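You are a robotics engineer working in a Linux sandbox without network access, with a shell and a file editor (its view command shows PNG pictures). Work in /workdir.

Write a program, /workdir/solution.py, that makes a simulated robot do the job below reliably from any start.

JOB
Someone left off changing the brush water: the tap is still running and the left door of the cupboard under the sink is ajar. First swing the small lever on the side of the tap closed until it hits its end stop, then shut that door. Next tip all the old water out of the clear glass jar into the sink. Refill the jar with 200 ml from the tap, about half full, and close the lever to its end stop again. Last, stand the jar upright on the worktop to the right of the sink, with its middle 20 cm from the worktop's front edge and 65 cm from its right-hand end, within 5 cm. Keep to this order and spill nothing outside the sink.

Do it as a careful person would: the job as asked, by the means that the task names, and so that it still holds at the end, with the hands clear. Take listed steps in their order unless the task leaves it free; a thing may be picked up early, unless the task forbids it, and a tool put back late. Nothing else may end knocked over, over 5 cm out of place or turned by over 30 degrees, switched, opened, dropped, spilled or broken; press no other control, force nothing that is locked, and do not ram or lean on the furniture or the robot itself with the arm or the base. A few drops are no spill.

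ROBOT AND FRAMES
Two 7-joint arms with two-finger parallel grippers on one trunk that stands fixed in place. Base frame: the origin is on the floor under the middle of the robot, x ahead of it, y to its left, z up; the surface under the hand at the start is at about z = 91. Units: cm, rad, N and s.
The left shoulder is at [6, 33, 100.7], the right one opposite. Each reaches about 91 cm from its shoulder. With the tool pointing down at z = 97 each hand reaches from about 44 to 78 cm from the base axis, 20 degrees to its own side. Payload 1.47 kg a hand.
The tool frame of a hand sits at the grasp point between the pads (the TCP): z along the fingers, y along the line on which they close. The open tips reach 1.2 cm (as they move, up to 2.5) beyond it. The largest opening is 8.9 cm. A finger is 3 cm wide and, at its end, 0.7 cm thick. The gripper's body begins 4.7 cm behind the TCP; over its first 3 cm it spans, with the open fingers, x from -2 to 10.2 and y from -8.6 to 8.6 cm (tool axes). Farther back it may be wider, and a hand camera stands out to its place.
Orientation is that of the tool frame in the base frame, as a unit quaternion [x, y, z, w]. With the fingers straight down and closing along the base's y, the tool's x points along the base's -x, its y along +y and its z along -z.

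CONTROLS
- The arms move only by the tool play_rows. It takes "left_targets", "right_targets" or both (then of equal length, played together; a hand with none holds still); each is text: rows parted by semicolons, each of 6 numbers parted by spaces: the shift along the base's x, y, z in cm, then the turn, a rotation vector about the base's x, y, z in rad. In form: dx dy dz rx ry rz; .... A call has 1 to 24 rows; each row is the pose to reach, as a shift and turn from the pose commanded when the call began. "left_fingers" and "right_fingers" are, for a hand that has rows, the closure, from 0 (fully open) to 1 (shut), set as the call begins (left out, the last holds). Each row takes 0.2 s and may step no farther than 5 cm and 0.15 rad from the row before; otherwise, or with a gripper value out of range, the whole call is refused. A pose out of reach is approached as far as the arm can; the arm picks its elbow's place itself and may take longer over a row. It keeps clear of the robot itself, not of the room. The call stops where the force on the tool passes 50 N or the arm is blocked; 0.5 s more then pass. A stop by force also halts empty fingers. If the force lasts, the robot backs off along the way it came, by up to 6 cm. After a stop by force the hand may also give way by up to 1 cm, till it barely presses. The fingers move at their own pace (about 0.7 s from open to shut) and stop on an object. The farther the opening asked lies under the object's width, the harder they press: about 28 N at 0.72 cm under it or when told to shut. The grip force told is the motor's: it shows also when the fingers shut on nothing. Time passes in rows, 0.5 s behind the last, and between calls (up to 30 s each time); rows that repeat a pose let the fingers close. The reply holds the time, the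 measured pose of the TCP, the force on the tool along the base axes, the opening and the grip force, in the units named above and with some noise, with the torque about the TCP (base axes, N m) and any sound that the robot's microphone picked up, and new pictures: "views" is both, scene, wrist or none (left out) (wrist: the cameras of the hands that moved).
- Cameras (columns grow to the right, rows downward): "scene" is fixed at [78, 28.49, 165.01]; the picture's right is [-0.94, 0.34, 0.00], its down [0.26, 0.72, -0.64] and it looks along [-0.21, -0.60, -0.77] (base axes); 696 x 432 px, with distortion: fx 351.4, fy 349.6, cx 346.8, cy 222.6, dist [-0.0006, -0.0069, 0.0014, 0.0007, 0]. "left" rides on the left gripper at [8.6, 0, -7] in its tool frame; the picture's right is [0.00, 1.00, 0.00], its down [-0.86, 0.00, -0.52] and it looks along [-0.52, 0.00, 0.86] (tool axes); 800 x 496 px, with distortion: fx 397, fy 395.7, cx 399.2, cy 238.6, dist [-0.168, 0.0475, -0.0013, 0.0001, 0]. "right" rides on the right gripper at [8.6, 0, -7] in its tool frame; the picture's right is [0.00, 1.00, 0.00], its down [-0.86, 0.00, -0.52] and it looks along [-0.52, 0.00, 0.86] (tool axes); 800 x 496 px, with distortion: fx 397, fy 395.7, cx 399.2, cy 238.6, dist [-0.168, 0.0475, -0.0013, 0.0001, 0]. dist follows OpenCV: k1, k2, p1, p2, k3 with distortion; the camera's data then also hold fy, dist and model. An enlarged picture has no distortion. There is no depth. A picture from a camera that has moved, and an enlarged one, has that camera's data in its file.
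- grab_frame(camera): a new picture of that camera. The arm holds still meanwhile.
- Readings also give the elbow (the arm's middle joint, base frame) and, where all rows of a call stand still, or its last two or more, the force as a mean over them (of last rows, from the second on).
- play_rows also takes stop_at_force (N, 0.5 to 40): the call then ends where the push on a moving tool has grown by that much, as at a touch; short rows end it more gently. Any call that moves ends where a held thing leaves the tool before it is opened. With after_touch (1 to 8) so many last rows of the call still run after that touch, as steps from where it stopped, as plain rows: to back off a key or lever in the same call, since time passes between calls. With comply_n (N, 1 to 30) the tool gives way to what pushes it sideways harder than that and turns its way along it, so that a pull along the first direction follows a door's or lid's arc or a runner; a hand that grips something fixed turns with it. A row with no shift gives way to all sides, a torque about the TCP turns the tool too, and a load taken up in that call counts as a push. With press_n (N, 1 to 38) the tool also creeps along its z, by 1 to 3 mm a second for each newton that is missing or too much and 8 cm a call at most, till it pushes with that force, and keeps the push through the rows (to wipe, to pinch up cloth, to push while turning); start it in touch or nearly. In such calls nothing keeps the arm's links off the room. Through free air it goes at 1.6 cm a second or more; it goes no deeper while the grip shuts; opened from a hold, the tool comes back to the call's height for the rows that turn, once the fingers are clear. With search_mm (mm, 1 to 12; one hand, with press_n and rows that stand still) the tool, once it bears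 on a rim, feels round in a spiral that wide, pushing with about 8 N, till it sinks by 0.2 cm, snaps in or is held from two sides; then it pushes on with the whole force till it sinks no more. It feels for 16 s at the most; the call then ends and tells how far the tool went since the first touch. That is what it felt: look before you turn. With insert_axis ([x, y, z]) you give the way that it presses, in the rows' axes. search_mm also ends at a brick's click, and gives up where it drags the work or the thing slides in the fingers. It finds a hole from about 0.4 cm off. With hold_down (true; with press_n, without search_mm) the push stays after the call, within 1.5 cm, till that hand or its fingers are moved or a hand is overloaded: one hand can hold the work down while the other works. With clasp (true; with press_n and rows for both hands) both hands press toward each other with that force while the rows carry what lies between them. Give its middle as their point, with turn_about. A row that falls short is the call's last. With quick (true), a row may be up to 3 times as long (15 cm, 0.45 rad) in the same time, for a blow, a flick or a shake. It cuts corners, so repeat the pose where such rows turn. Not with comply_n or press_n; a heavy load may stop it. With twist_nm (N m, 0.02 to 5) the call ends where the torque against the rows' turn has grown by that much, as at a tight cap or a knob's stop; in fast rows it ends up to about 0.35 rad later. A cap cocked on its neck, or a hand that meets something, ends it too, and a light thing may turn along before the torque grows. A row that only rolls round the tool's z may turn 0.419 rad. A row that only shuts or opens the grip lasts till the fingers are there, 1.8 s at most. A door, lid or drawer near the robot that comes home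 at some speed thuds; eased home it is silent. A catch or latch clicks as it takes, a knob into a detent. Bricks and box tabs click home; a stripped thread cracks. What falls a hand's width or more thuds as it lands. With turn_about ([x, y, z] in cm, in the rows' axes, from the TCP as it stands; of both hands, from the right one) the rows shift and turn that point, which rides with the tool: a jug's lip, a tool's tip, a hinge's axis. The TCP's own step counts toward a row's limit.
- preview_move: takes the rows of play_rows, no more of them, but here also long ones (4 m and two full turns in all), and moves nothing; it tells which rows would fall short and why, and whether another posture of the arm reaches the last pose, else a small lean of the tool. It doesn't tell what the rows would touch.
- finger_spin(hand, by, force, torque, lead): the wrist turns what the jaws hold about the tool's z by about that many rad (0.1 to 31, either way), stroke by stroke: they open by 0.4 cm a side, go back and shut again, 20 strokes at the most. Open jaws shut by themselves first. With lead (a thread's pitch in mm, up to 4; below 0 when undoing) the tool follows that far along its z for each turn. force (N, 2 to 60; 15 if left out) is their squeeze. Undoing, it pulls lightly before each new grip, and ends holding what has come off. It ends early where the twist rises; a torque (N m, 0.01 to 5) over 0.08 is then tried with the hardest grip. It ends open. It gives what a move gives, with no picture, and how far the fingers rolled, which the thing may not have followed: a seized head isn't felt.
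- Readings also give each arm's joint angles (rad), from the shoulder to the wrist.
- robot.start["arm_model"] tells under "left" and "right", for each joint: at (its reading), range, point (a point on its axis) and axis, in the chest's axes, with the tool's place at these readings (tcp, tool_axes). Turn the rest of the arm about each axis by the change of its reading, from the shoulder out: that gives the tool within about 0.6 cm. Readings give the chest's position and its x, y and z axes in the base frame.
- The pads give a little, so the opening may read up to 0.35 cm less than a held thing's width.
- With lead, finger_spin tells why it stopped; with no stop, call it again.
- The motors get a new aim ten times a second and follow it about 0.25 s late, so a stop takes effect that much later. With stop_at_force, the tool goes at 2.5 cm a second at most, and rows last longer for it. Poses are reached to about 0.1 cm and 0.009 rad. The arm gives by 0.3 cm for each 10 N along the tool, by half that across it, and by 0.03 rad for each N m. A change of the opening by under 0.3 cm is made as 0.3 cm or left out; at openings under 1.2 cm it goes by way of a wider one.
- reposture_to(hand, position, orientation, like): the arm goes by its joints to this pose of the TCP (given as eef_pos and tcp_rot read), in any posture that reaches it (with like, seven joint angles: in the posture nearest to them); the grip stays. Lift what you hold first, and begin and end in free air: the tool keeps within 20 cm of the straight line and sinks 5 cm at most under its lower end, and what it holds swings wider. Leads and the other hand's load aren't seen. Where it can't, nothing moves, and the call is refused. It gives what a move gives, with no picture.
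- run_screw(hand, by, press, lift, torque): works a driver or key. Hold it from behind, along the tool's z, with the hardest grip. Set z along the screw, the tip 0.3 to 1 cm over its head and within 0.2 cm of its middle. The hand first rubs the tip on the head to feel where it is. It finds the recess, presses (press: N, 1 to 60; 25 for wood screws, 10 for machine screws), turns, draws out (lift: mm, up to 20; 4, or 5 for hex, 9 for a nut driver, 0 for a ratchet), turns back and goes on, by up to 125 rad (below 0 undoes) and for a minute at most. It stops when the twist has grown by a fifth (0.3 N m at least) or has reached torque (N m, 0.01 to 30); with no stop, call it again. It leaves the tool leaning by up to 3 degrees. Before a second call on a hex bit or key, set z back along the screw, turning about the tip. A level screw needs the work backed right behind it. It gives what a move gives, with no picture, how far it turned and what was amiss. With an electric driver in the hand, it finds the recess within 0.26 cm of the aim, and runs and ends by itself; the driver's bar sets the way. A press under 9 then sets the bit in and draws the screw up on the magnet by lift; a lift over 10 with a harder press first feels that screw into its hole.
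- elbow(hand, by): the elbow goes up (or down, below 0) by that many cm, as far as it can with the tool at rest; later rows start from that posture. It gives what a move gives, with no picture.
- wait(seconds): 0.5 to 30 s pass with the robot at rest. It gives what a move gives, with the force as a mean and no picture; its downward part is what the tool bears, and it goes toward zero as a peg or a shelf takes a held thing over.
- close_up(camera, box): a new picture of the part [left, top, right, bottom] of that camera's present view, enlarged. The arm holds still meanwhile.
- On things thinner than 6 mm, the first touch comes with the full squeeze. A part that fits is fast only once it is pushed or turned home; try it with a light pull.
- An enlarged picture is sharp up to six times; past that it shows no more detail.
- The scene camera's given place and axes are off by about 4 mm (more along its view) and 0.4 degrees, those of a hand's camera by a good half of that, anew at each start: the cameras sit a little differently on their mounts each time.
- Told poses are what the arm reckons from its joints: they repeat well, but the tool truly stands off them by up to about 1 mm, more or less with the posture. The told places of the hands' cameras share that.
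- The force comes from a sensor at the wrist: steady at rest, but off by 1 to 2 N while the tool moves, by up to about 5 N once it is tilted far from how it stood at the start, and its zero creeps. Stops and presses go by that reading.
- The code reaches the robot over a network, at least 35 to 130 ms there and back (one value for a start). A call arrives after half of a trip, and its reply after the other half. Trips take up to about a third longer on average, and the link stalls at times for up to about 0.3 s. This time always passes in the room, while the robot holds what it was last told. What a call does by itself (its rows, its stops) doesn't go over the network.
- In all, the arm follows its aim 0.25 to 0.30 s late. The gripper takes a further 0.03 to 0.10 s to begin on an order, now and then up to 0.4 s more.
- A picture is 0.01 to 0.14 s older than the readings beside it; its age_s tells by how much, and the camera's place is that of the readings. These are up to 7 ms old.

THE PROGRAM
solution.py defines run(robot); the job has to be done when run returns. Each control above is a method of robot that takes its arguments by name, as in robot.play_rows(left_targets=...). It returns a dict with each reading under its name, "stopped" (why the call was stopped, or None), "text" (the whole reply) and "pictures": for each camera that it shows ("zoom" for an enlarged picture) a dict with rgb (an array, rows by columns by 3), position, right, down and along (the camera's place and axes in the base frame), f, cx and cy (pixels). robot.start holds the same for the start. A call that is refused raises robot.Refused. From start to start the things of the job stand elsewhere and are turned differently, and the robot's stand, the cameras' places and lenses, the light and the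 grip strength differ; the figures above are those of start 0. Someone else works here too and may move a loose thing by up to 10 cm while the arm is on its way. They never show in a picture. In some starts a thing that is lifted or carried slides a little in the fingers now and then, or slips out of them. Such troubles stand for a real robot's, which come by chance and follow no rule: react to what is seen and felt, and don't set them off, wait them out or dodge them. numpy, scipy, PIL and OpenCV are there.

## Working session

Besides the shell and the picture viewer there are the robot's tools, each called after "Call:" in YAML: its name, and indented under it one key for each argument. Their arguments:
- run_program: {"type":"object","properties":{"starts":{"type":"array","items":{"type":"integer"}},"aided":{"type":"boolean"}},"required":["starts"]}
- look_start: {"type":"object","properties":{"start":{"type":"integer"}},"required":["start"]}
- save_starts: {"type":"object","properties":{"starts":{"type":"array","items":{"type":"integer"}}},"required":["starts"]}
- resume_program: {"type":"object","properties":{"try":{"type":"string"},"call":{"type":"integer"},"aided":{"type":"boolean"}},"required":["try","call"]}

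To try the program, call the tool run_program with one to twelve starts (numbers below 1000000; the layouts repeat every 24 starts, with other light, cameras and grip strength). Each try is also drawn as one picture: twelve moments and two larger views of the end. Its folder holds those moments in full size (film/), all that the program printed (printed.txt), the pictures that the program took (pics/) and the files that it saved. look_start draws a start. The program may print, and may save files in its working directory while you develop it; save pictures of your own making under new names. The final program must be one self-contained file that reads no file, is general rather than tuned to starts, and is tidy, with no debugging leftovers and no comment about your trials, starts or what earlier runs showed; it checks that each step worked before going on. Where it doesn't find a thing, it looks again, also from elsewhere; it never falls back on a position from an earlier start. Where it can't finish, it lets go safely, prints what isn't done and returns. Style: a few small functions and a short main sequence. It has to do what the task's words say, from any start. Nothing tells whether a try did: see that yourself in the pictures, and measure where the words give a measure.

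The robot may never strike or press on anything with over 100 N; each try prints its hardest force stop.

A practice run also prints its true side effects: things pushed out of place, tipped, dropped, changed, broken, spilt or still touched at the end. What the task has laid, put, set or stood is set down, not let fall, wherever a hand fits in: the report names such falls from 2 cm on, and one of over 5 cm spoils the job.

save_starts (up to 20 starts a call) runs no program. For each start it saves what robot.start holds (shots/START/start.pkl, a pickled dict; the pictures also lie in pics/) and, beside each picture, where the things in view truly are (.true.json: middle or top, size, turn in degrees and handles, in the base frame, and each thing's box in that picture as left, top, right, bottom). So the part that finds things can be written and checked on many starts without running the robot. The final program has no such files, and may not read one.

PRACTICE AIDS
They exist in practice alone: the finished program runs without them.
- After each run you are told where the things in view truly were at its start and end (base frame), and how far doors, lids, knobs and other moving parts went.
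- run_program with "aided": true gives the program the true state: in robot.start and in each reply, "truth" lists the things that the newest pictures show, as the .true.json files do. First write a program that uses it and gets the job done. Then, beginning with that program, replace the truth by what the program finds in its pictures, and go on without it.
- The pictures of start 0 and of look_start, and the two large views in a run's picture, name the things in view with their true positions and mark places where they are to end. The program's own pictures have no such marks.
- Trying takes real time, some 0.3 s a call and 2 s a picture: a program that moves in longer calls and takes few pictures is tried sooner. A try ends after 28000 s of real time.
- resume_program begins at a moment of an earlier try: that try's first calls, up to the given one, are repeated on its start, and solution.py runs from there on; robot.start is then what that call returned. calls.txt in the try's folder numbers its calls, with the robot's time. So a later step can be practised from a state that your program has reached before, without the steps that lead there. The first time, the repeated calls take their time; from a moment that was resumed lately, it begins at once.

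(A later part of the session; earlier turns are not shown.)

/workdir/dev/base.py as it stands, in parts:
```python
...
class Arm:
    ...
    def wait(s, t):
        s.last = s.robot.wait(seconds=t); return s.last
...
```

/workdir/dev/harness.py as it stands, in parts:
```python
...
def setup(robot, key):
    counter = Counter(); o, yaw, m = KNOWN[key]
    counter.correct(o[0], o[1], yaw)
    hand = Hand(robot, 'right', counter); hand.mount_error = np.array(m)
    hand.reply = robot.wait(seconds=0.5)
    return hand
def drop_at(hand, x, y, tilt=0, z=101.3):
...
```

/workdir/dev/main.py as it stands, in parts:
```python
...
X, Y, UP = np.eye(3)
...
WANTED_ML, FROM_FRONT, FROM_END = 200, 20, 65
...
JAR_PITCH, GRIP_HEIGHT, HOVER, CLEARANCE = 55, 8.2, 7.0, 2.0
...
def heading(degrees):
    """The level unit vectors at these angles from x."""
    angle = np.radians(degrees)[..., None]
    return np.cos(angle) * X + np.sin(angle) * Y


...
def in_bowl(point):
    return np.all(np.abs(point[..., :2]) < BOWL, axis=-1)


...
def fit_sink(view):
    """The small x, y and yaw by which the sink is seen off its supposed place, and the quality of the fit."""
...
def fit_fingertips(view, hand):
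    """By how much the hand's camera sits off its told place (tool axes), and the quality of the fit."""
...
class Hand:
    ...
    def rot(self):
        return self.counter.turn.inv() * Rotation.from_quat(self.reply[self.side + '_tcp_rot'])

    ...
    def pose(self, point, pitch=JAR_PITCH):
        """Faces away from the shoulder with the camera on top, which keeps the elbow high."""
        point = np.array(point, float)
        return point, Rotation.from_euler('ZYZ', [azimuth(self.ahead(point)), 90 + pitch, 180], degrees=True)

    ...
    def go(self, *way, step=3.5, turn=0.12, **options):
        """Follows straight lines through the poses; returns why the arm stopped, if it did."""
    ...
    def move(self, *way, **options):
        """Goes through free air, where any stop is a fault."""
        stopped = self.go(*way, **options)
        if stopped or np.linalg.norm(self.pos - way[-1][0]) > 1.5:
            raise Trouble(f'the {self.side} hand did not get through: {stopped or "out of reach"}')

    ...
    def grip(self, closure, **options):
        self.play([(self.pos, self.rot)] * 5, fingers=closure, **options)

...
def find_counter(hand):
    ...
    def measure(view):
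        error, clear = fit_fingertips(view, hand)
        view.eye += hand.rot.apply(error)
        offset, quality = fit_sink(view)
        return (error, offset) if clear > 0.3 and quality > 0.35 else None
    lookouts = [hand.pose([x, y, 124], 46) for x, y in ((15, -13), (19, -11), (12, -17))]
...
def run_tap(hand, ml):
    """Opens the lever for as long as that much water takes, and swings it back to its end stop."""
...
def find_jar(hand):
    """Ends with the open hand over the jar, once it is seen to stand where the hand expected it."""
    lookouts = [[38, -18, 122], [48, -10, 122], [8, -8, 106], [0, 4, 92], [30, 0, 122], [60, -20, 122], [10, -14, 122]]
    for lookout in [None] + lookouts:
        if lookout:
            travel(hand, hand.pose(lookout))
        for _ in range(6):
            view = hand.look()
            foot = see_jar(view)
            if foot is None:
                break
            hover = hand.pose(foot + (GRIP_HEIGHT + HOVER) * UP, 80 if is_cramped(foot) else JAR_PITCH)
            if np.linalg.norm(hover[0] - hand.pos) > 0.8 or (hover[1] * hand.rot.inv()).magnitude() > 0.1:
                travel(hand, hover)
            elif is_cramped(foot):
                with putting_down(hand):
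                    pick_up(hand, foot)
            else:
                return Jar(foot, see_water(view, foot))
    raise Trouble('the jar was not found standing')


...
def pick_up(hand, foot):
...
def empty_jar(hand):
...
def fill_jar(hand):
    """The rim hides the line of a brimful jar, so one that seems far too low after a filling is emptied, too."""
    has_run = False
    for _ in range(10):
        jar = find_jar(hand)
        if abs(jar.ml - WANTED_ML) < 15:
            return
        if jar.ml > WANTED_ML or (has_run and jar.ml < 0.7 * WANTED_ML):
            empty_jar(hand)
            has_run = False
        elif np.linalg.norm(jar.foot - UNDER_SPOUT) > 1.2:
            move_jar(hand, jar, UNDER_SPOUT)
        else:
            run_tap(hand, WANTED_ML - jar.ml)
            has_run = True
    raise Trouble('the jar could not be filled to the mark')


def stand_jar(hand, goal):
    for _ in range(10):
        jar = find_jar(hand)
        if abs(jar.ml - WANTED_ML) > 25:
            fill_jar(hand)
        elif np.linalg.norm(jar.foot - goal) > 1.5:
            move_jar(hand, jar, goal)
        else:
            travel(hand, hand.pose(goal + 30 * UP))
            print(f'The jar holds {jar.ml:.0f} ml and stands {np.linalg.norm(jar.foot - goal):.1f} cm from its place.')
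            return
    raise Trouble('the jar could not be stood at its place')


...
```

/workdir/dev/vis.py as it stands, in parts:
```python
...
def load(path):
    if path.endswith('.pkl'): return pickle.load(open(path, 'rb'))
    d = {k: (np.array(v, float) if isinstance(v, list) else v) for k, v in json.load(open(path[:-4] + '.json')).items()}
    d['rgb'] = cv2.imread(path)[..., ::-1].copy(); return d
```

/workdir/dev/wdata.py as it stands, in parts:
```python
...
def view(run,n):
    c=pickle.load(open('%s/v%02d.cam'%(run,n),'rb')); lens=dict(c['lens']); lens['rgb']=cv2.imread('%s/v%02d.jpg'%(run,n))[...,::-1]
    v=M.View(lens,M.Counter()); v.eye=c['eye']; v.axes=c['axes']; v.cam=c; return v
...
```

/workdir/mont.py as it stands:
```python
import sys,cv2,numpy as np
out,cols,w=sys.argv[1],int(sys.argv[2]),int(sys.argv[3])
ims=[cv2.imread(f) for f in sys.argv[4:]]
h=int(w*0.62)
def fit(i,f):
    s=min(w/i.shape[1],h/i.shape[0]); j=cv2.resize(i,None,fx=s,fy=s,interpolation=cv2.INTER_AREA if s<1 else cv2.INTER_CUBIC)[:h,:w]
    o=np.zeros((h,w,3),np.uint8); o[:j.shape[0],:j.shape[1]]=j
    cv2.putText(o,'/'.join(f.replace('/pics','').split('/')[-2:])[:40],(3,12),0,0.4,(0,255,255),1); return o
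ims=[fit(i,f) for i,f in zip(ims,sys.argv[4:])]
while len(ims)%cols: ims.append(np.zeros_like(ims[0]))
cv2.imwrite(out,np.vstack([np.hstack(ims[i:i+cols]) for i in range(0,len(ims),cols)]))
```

Call:
resume_program:
  try: "runs/024_start56"
  call: 91

```text
start 56: the program crashed; ended at 193 s after 18 calls; force stops 0; side effects: none; picture: runs/025_start56/film.png
truly, at the start (base frame, cm): tap lever middle [85.1, -58.2, 97.7], turned to 40.0 degrees (shut 0.0, open 40.0); left sink cupboard door middle [65.3, 1.5, 44.3], turned to 20.0 degrees (shut 0.0, open 94.0); rinse jar middle [44.2, -57.1, 96.2], turned -61.0 degrees; sink bowl middle [73.7, -38.4, 75.2], turned -135.0 degrees; right worktop top [25.7, -85.5, 91.0], turned -135.0 degrees
truly, at the end (base frame, cm): tap lever middle [86.0, -59.1, 98.2], turned to 0.2 degrees (shut 0.0, open 40.0); left sink cupboard door middle [69.8, -4.4, 44.3], turned to -0.0 degrees (shut 0.0, open 94.0); rinse jar middle [76.7, -41.6, 79.2], turned -32.0 degrees; sink bowl middle [73.7, -38.4, 75.2], turned -135.0 degrees; right worktop top [25.7, -85.5, 91.0], turned -135.0 degrees; tap spout middle [84.7, -49.4, 118.2], turned to 0.0 degrees (shut 0.0, open 60.0)
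truly, parts that move: tap lever turns from 0 (shut) to 40 (open) degrees: 40 at the start, 0 to 40 on the way, 0.2 at the end; left sink cupboard door turns from 0 (shut) to 94 (open) degrees: 20 at the start, -0 to 20 on the way, -0 at the end; tap spout turns from 0 (shut) to 60 (open) degrees: 0 at the start, 0 to 0 on the way, 0 at the end; right sink cupboard door turns from 0 (shut) to 94 (open) degrees: 0 at the start, 0 to 0 on the way, 0 at the end; kettle lid turns from 0 (shut) to 82 (open) degrees: -0 at the start, -0 to -0 on the way, -0 at the end; kettle switch turns from 0 (shut) to 14 (open) degrees: 0 at the start, 0 to 0 on the way, 0 at the end; top drawer slides from 0 (shut) to 475 (open) mm: 0 at the start, 0 to 0 on the way, 0 at the end
Traceback (most recent call last):
  File "solution.py", line 716, in run
    jar = find_jar(hand); print(jar)
  File "solution.py", line 493, in find_jar
    raise Trouble('the jar was not found standing')
<run_path>.Trouble: the jar was not found standing
```

```bash
cd /workdir && cat runs/025_start56/log.txt | cut -c1-100; python3 mont.py dev/m.png 2 700 runs/025_start56/v04.jpg runs/025_start56/v05.jpg
```

```text
0 #0 counter [ 73.84 -38.54   0.  ] -134.76
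0 #1 see_jar None q 0.26
169 #2 see_jar None q 0.19
171 #3 see_jar None q 0.18
174 #4 see_jar [ 0.13  4.55 74.  ] q 0.35
178 #5 see_jar None q 0.11
179 #6 see_jar None q 0.07
184 #7 see_jar None q 0.18
188 #8 see_jar None q 0.16
192 #9 see_jar None q 0.29
```

View /workdir/dev/m.png

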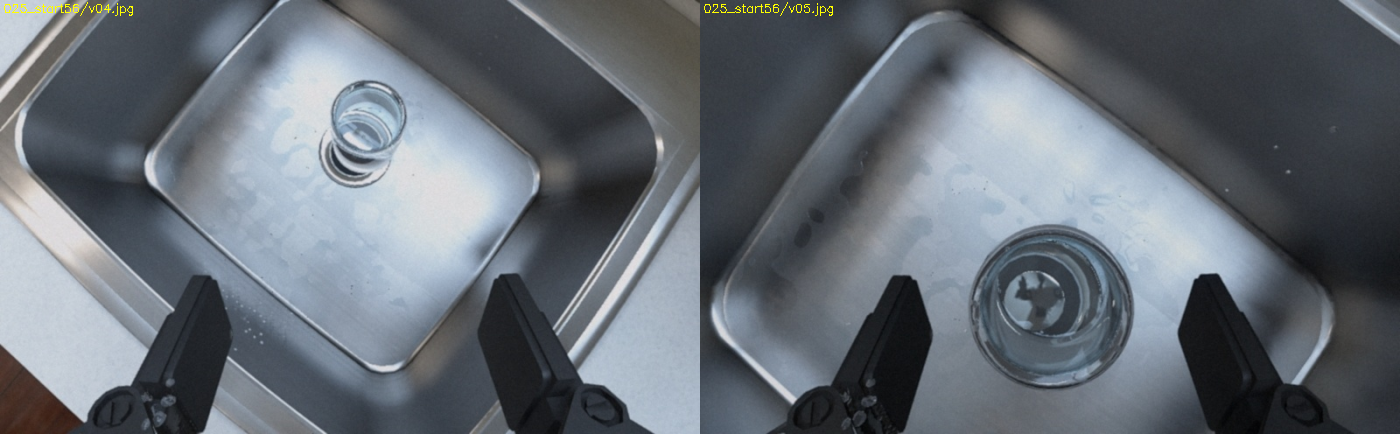

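```bash
cd /workdir && python3 - <<'E'
s=open('dev/main.py').read()
s=s.replace("[8, -8, 106], [0, 4, 92], ","[8, -8, 106], ")
s=s.replace('''    """The rim hides the line of a brimful jar, so one that seems far too low after a filling is emptied, too."""''','''    """Tops the jar up if a little is missing; if it holds too much or the filling went wrong, begins anew."""''')
open('dev/main.py','w').write(s)
E
cat > dev/margins.py <<'E'
import glob,re,numpy as np,collections,sys
D=collections.defaultdict(list)
for r in sorted(glob.glob('/workdir/runs/0*_start*')):
    k=int(r.split('/')[-1][:3])
    if k<int(sys.argv[1]): continue
    try: L=open(r+'/log.txt').read().splitlines()
    except Exception: continue
    if not any('search_sink' in l for l in L): continue
    for l in L:
        w=l.split(); t=r.split('/')[-1]+w[1]
        if w[2]=='search_sink': D['search'].append((float(l.split(') ')[1]),t))
        elif w[2] in('fit_fingertips','fit_sink','see_lever','see_door','see_worktop_end'): D[w[2]].append((float(w[-1]),t))
        elif w[2] in('check_seat','foot_in_hand') and 'raised' not in l: D['seat'].append((float(w[-1]),t))
        elif w[2]=='stream': D['stream'].append((-float(w[-1]),t))
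        elif w[2]=='see_jar': D['jar' if 'None' not in l else 'nojar'].append((float(w[-1])*(-1 if 'None' in l else 1),t))
        if w[2]=='see_worktop_end': D['end'].append((-abs(float(w[3])-105),t))
        if w[2]=='see_door' and float(w[3])<10: D['door0'].append((-abs(float(w[3])),t))
        if w[2]=='see_lever': D['lever40'].append((-abs(float(w[3])-40),t))
for k,v in D.items():
    v.sort(); print(k,len(v),'median %.2f'%np.median([x[0] for x in v]),'worst',' '.join('%.2f@%s'%x for x in v[:4]))
E
python3 dev/margins.py 18
```

```text
search 40 median 1.96 worst 1.51@018_start34#0 1.63@024_start52#0 1.64@024_start53#0 1.70@020_start3#0
fit_fingertips 40 median 0.53 worst 0.41@019_start44#1 0.44@020_start46#1 0.45@019_start43#1 0.47@024_start58#1
fit_sink 40 median 0.56 worst 0.41@024_start53#1 0.42@024_start52#1 0.43@019_start42#1 0.43@024_start58#1
see_lever 40 median 0.38 worst 0.34@019_start40#3 0.34@024_start58#3 0.35@019_start43#3 0.35@024_start60#3
lever40 40 median 0.00 worst -1.00@018_start38#3 -1.00@019_start40#3 -1.00@019_start43#3 -1.00@019_start47#3
stream 80 median -0.03 worst -0.04@018_start24#20 -0.04@018_start24#4 -0.04@018_start28#20 -0.04@018_start29#19
see_door 80 median 0.89 worst 0.69@020_start3#6 0.79@020_start3#5 0.82@024_start55#5 0.83@020_start9#5
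door0 40 median 0.00 worst -1.00@020_start3#6 -1.00@020_start9#6 -0.50@018_start24#6 -0.50@018_start38#6
see_worktop_end 40 median 1.00 worst 0.99@018_start31#7 0.99@018_start34#7 0.99@019_start39#7 0.99@019_start40#7
end 40 median -0.25 worst -0.50@018_start29#7 -0.50@018_start33#7 -0.50@019_start42#7 -0.50@019_start49#7
nojar 44 median -0.07 worst -0.29@019_start41#8 -0.28@024_start56#33 -0.25@024_start56#27 -0.25@024_start56#30
jar 314 median 0.97 worst 0.35@019_start46#8 0.36@018_start29#8 0.37@018_start26#8 0.37@024_start53#8
seat 566 median 0.49 worst 0.32@019_start41#16 0.32@020_start49#20 0.33@019_start42#17 0.33@020_start3#20
```

```bash
cd /workdir && cat dev/main.py dev/debug.py dev/harness.py > solution.py; cat >> solution.py <<'E'
def weigh(hand, name):
    jar = find_jar(hand)
    hand.go((jar.foot + GRIP_HEIGHT * UP, hand.rot), step=1, stop_at_force=4)
    low = hand.pos, hand.rot
    def fz(): return np.mean([hand.robot.wait(seconds=1.5)['right_force'][2] for _ in range(3)])
    free, held = [fz()], []
    for _ in range(10):
        hand.grip(1); hand.go((low[0] + 1.2 * UP, low[1]), step=0.6); hand.robot.wait(seconds=0.6)
        held.append(fz())
        hand.go(low, step=0.4); hand.grip(0); hand.robot.wait(seconds=0.6)
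        free.append(fz())
    w = (np.array(free[1:]) + free[:-1]) / 2 - held
    hand.move((low[0] + 7 * UP, low[1]))
    print(name, 'seen %.1f' % jar.ml, 'again %.1f' % find_jar(hand).ml, 'weight %.3f +- %.3f' % (w.mean(), w.std() / 3), w.round(2))
def run(robot):
    hand = setup(robot, '9')
    weigh(hand, 'old')
    empty_jar(hand); weigh(hand, 'empty')
    fill_jar(hand); weigh(hand, 'filled')
E
```

```text
(no output)
```

Call:
resume_program:
  try: "runs/020_start9"
  call: 32

```text
start 9: the program ran to its end; ended at 857 s after 442 calls; force stops 0; side effects: none; picture: runs/026_start9/film.png
truly, at the start (base frame, cm): tap lever middle [85.1, -58.2, 97.7], turned to 40.0 degrees (shut 0.0, open 40.0); left sink cupboard door middle [65.3, 1.5, 44.3], turned to 20.0 degrees (shut 0.0, open 94.0); rinse jar middle [36.9, -58.0, 96.2], turned 82.0 degrees; sink bowl middle [73.7, -38.4, 75.2], turned -135.0 degrees; right worktop top [25.7, -85.5, 91.0], turned -135.0 degrees
truly, at the end (base frame, cm): tap lever middle [86.0, -59.1, 98.2], turned to -0.0 degrees (shut 0.0, open 40.0); left sink cupboard door middle [69.8, -4.4, 44.3], turned to -0.0 degrees (shut 0.0, open 94.0); rinse jar middle [76.9, -41.5, 79.2], turned 122.0 degrees; sink bowl middle [73.7, -38.4, 75.2], turned -135.0 degrees; right worktop top [25.7, -85.5, 91.0], turned -135.0 degrees; plug middle [103.2, -41.0, 92.6], turned -135.0 degrees; tap spout middle [84.7, -49.4, 118.2], turned to 0.0 degrees (shut 0.0, open 60.0)
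truly, parts that move: tap lever turns from 0 (shut) to 40 (open) degrees: 40 at the start, -0 to 40 on the way, -0 at the end; left sink cupboard door turns from 0 (shut) to 94 (open) degrees: 20 at the start, -0 to 20 on the way, -0 at the end; tap spout turns from 0 (shut) to 60 (open) degrees: 0 at the start, 0 to 0 on the way, 0 at the end; right sink cupboard door turns from 0 (shut) to 94 (open) degrees: 0 at the start, 0 to 0 on the way, 0 at the end; kettle lid turns from 0 (shut) to 82 (open) degrees: -0 at the start, -0 to -0 on the way, -0 at the end; kettle switch turns from 0 (shut) to 14 (open) degrees: 0 at the start, 0 to 0 on the way, 0 at the end; top drawer slides from 0 (shut) to 475 (open) mm: 0 at the start, 0 to 0 on the way, 0 at the end
old seen 199.2 again 197.6 weight 3.997 +- 0.052 [3.78 4.2  4.08 3.9  3.83 3.85 3.93 4.13 4.27 3.98]
The jar is not where the fingers should have it; looking for it again.
empty seen 0.0 again 0.0 weight 1.990 +- 0.069 [1.72 1.67 1.97 2.28 2.2  2.2  2.12 2.07 1.88 1.8 ]
filled seen 198.4 again 198.4 weight 4.037 +- 0.058 [3.97 4.03 4.18 3.78 4.17 4.15 3.92 4.33 3.75 4.08]
```

```bash
cd /workdir && grep -n "raised\|left the" runs/026_start9/log.txt | cut -c1-140; ls shots | tr '\n' ' '; python3 - <<'E'
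import glob,json,numpy as np,re
T={}
for f in glob.glob('/workdir/shots/*/**/*.true.json',recursive=True):
    d=json.load(open(f)); d=d if isinstance(d,list) else d.get('things',d)
    for t in (d if isinstance(d,list) else [dict(v,name=k) for k,v in d.items()]):
        if 'jar' in t.get('name','') and 'middle' in t: T[int(f.split('/')[3])%24]=t['middle']
print(len(T))
out=[]
for r in sorted(glob.glob('/workdir/runs/0*_start*')):
    try: L=open(r+'/log.txt').read().splitlines()
    except Exception: continue
    if not any('search_sink' in l for l in L): continue
    for l in L:
        if ' counter ' in l: o=np.array([float(x) for x in l.split('[')[1].split(']')[0].split()]); a=np.radians(float(l.split()[-1]))
        if 'see_jar [' in l: f=[float(x) for x in l.split('[')[1].split(']')[0].split()]
        if 'see_water' in l: break
    p=o[:2]+np.array([[np.cos(a),-np.sin(a)],[np.sin(a),np.cos(a)]])@f[:2]
    k=int(r.split('start')[-1])%24
    if k in T: out.append((round(float(np.linalg.norm(p-T[k][:2])),1),r[-11:]))
print(len(out),sorted(out)[::-1][:8])
E
```

```text
0 1 10 11 12 13 14 15 16 17 18 19 2 20 21 22 23 3 4 5 6 7 8 9 0
0 []
```

```bash
cd /workdir && grep -n "Slipped" runs/026_start9/log.txt | cut -c1-140; grep -c . runs/026_start9/log.txt; grep "check_seat" runs/026_start9/log.txt | cut -c1-100; find shots/3 -type f | head; head -c 500 $(find . -name "*.true.json" | head -1)
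```

```text
47
299 #4 check_seat 8.00 q 0.65
302 #5 check_seat 8.12 q 0.61
316 #7 check_seat 8.00 q 0.62
320 #8 check_seat 8.24 q 0.57
325 #9 check_seat 8.06 q 0.52
330 #10 check_seat 8.18 q 0.53
335 #11 check_seat 8.30 q 0.56
353 #12 check_seat 8.30 q 0.49
354 #13 check_seat 8.30 q 0.49
356 #14 check_seat 8.30 q 0.48
358 #15 check_seat 8.24 q 0.45
360 #16 check_seat 8.24 q 0.34
shots/3/start.pkl
shots/3/pics/000_scene.png
shots/3/pics/000_left.json
shots/3/pics/000_left.png
shots/3/pics/000_scene.json
shots/3/pics/000_scene.true.json
shots/3/pics/000_right.true.json
shots/3/pics/000_right.png
shots/3/pics/000_left.true.json
shots/3/pics/000_right.json
{"time_s": 0.0, "things": [{"name": "tap lever", "centre": [85.1, -58.2, 97.7], "handles": [[81.8, -55.6, 102.8]], "moves": "turns", "axis": [-0.71, -0.71, 0.0], "pivot": [87.0, -58.1, 96.2], "now": 40.0, "shut_open": [0.0, 40.0], "box": [227, 133, 236, 150]}, {"name": "left sink cupboard door", "centre": [65.3, 1.5, 44.3], "handles": [[48.3, -1.3, 61.2]], "moves": "turns", "axis": [0.0, 0.0, -1.0], "pivot": [84.2, 11.2, 44.2], "now": 20.0, "shut_open": [0.0, 94.0], "box": [157, 333, 322, 418]},
```

```bash
cd /workdir && sed -n 3,12p runs/026_start9/log.txt | cut -c1-210; cat > dev/moved.py <<'E'
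import glob,json,numpy as np,re
T={}
for f in glob.glob('/workdir/shots/*/pics/*.true.json'):
    for t in json.load(open(f))['things']:
        if 'jar' in t['name']: T[int(f.split('/')[3])%24]=t['centre']
out=[]
for r in sorted(glob.glob('/workdir/runs/0*_start*')):
    try: L=open(r+'/log.txt').read().splitlines()
    except Exception: continue
    if not any('search_sink' in l for l in L): continue
    for l in L:
        if ' counter ' in l: o=np.array([float(x) for x in l.split('[')[1].split(']')[0].split()]); a=np.radians(float(l.split()[-1]))
        if 'see_jar [' in l: f=[float(x) for x in l.split('[')[1].split(']')[0].split()]
        if 'see_water' in l: break
    p=o[:2]+np.array([[np.cos(a),-np.sin(a)],[np.sin(a),np.cos(a)]])@f[:2]
    k=int(r.split('start')[-1])%24
    if k in T: out.append((round(float(np.linalg.norm(p-T[k][:2])),1),r[-11:]))
print(len(T),len(out),sorted(out)[::-1][:8])
E
python3 dev/moved.py
```

```text
0 #1 see_water 199.20 q 0.99
294 #2 see_jar [ 39.65 -11.89  91.  ] q 0.99
294 #2 see_water 197.60 q 0.99
294 #3 see_jar [ 39.67 -11.87  91.  ] q 0.99
294 #3 see_water 198.40 q 0.99
299 #4 check_seat 8.00 q 0.65
302 #5 check_seat 8.12 q 0.61
305 #5 play 6 {'stop_at_force': 4} at [ 35.64 -10.97 101.35] F [0.2 0.5 0.9] gap 7.56 stopped in row 3 (right hand): the force on the tool changed by as muc
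308 #5 play 10 {'stop_at_force': 4} at [ 35.67 -11.05 101.35] F [0.4 0.6 1.7] gap 7.31 stopped in row 2 (right hand): the force on the tool changed by as muc
312 #6 see_jar [ 35.65 -11.05  91.  ] q 0.99
24 42 [(0.4, '024_start62'), (0.4, '019_start51'), (0.3, '024_start58'), (0.3, '024_start50'), (0.3, '020_start49'), (0.3, '020_start46'), (0.3, '019_start47'), (0.3, '019_start46')]
```

```bash
cd /workdir/dev && cat > t23.py <<'E'
from wdata import *
rng=np.random.default_rng(0); q=[];qf=[]
class H: pass
for run in sorted(glob.glob('/workdir/runs/024_start*'))+sorted(glob.glob('/workdir/runs/019_start*')):
    v=view(run,1); e=v.eye.copy()
    v.eye=e+9*M.heading(np.array(rng.choice([45,135,225,315])*1.0)); q.append(M.fit_sink(v)[1]); v.eye=e
    h=H(); h.rot=M.Rotation.from_quat(v.cam['quat']); h.pos=v.cam['pos']+h.rot.apply([0,0,3]); qf.append(M.fit_fingertips(v,h)[1])
print(np.round(sorted(q),2)); print(np.round(sorted(qf),2))
E
python3 t23.py
```

```text
[0.02 0.04 0.05 0.06 0.06 0.07 0.07 0.07 0.07 0.07 0.07 0.08 0.08 0.08
 0.09 0.1  0.11 0.11 0.11 0.12 0.12 0.16 0.17 0.18]
[0.05 0.05 0.06 0.06 0.06 0.06 0.06 0.07 0.07 0.08 0.08 0.09 0.09 0.09
 0.09 0.09 0.09 0.09 0.1  0.1  0.1  0.1  0.1  0.11]
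```

```bash
cd /workdir && python3 - <<'E'
s=open('dev/main.py').read()
s=s.replace("if clear > 0.3 and quality > 0.35 else None","if clear > 0.25 and quality > 0.28 else None")
s=s.replace("        if abs(jar.ml - WANTED_ML) > 25:\n","        if in_bowl(jar.foot) and abs(jar.ml - WANTED_ML) > 20:\n")
open('dev/main.py','w').write(s)
E
cat dev/main.py dev/debug.py dev/harness.py > solution.py; cat >> solution.py <<'E'
def run(robot):
    hand = setup(robot, '9')
    find_jar(hand); run_tap(hand, 150); print('under', find_jar(hand).ml)
    fill_jar(hand); print('topped', find_jar(hand).ml)
    run_tap(hand, 18); print('+18', find_jar(hand).ml)
    run_tap(hand, 45); print('+45', find_jar(hand).ml)
    fill_jar(hand); jar = find_jar(hand); print('redone', jar.ml)
    for z in (90, 96, 101):
        pick_up(hand, jar.foot); hand.go(hand.pose([5, -5, 85]), step=2)
        drop_at(hand, 5, -5, z=z); jar = find_jar(hand); print('dropped from', z, jar)
    stand_jar(hand, np.array([40, -11.6, 91]))
E
```

```text
(no output)
```

Call:
resume_program:
  try: "runs/020_start9"
  call: 64

```text
start 9: the program ran to its end; ended at 425 s after 173 calls; force stops 0; side effects: rinse jar was dropped, not set down; picture: runs/027_start9/film.png
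truly, at the start (base frame, cm): tap lever middle [85.1, -58.2, 97.7], turned to 40.0 degrees (shut 0.0, open 40.0); left sink cupboard door middle [65.3, 1.5, 44.3], turned to 20.0 degrees (shut 0.0, open 94.0); rinse jar middle [36.9, -58.0, 96.2], turned 82.0 degrees; sink bowl middle [73.7, -38.4, 75.2], turned -135.0 degrees; right worktop top [25.7, -85.5, 91.0], turned -135.0 degrees
truly, at the end (base frame, cm): tap lever middle [86.0, -59.1, 98.2], turned to -0.0 degrees (shut 0.0, open 40.0); left sink cupboard door middle [69.8, -4.4, 44.3], turned to -0.0 degrees (shut 0.0, open 94.0); rinse jar middle [37.1, -58.6, 96.2], turned 89.0 degrees; sink bowl middle [73.7, -38.4, 75.2], turned -135.0 degrees; right worktop top [25.7, -85.5, 91.0], turned -135.0 degrees; kitchen roll middle [57.3, -81.3, 102.5], turned 135.0 degrees; mug middle [15.6, -72.1, 95.7], turned -135.0 degrees
truly, parts that move: tap lever turns from 0 (shut) to 40 (open) degrees: 40 at the start, -0 to 40 on the way, -0 at the end; left sink cupboard door turns from 0 (shut) to 94 (open) degrees: 20 at the start, -0 to 20 on the way, -0 at the end; tap spout turns from 0 (shut) to 60 (open) degrees: 0 at the start, 0 to 0 on the way, 0 at the end; top drawer slides from 0 (shut) to 475 (open) mm: 0 at the start, 0 to 0 on the way, 0 at the end
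under 158.40000000000015
topped 205.60000000000016
+18 222.4000000000002
+45 269.60000000000025
redone 199.20000000000016
dropped from 90 Jar(foot=array([ 4.79, -4.17, 74.  ]), ml=np.float64(208.00000000000017))
dropped from 96 Jar(foot=array([ 2.36, -6.26, 74.  ]), ml=np.float64(208.00000000000017))
dropped from 101 Jar(foot=array([-0.51, -2.6 , 74.  ]), ml=np.float64(200.00000000000017))
The jar holds 198 ml and stands 0.1 cm from its place.
```

```bash
cd /workdir && tail -24 runs/027_start9/log.txt | cut -c1-190; ls runs/027_start9 | grep -v "^v"; tail -12 runs/027_start9/calls.txt | tr '\n' ';'
```

```text
340 #37 see_jar [ 4.79 -4.17 74.  ] q 0.94
340 #37 see_water 208.00 q 0.94
344 #38 check_seat 8.18 q 0.48
354 #39 see_jar [ 2.47 -6.37 74.  ] q 0.93
360 #40 see_jar [ 2.36 -6.26 74.  ] q 0.92
360 #40 see_water 208.00 q 0.92
364 #41 check_seat 8.06 q 0.43
376 #42 see_jar [-0.41 -2.73 74.  ] q 0.88
382 #43 see_jar [-0.51 -2.6  74.  ] q 0.91
382 #43 see_water 200.00 q 0.91
382 #44 see_jar [-0.51 -2.58 74.  ] q 0.91
382 #44 see_water 200.00 q 0.91
387 #45 check_seat 8.24 q 0.44
391 #46 check_seat 8.24 q 0.34
393 #47 check_seat 8.18 q 0.37
395 #48 check_seat 8.18 q 0.40
397 #49 check_seat 8.06 q 0.44
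403 #50 check_seat 8.30 q 0.37
409 #51 check_seat 8.24 q 0.43
414 #52 check_seat 8.24 q 0.47
417 #52 play 9 {'stop_at_force': 4} at [ 40.01 -11.51  99.2 ] F [-0.1  0.  -1.8] gap 7.31 stopped in row 8 (right hand): the force on the tool changed by as muc
422 #52 move_jar None q 0.47
422 #53 see_jar [ 40.   -11.47  91.  ] q 0.96
422 #53 see_water 197.60 q 0.96
calls.txt
film
film.png
log.txt
pics
printed.txt
solution.py
226 403.1 s grab_frame;227 408.6 s play_rows;228 408.7 s grab_frame;229 414.2 s play_rows;230 414.3 s grab_frame;231 415.2 s play_rows;232 417.4 s play_rows;233 419.3 s play_rows;234 420.5 s play_rows;235 422.2 s play_rows;236 422.3 s grab_frame;237 424.7 s play_rows;
```

```bash
cd /workdir; cat dev/main.py dev/debug.py dev/harness.py > solution.py; cat >> solution.py <<'E'
def run(robot):
    hand = setup(robot, '9')
    fill_jar(hand); jar = find_jar(hand)
    pick_up(hand, jar.foot); hand.go(hand.pose([5, -5, 85]), step=2)
    drop_at(hand, 5, -5, z=96)
    stand_jar(hand, np.array([40, -11.6, 91]))
E
```

```text
(no output)
```

Call:
resume_program:
  try: "runs/020_start9"
  call: 64

```text
start 9: the program ran to its end; ended at 235 s after 68 calls; force stops 0; side effects: none; picture: runs/028_start9/film.png
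truly, at the start (base frame, cm): tap lever middle [85.1, -58.2, 97.7], turned to 40.0 degrees (shut 0.0, open 40.0); left sink cupboard door middle [65.3, 1.5, 44.3], turned to 20.0 degrees (shut 0.0, open 94.0); rinse jar middle [36.9, -58.0, 96.2], turned 82.0 degrees; sink bowl middle [73.7, -38.4, 75.2], turned -135.0 degrees; right worktop top [25.7, -85.5, 91.0], turned -135.0 degrees
truly, at the end (base frame, cm): tap lever middle [86.0, -59.1, 98.2], turned to -0.0 degrees (shut 0.0, open 40.0); left sink cupboard door middle [69.8, -4.4, 44.3], turned to -0.0 degrees (shut 0.0, open 94.0); rinse jar middle [37.0, -58.4, 96.2], turned 83.0 degrees; sink bowl middle [73.7, -38.4, 75.2], turned -135.0 degrees; right worktop top [25.7, -85.5, 91.0], turned -135.0 degrees; kitchen roll middle [57.3, -81.3, 102.5], turned 135.0 degrees; mug middle [15.6, -72.1, 95.7], turned -135.0 degrees
truly, parts that move: tap lever turns from 0 (shut) to 40 (open) degrees: 40 at the start, -0 to 40 on the way, -0 at the end; left sink cupboard door turns from 0 (shut) to 94 (open) degrees: 20 at the start, -0 to 20 on the way, -0 at the end; tap spout turns from 0 (shut) to 60 (open) degrees: 0 at the start, 0 to 0 on the way, 0 at the end; top drawer slides from 0 (shut) to 475 (open) mm: 0 at the start, 0 to 0 on the way, 0 at the end
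The jar holds 201 ml and stands 0.1 cm from its place.
```

```bash
cd /workdir; cat dev/main.py dev/debug.py > solution.py
```

```text
(no output)
```

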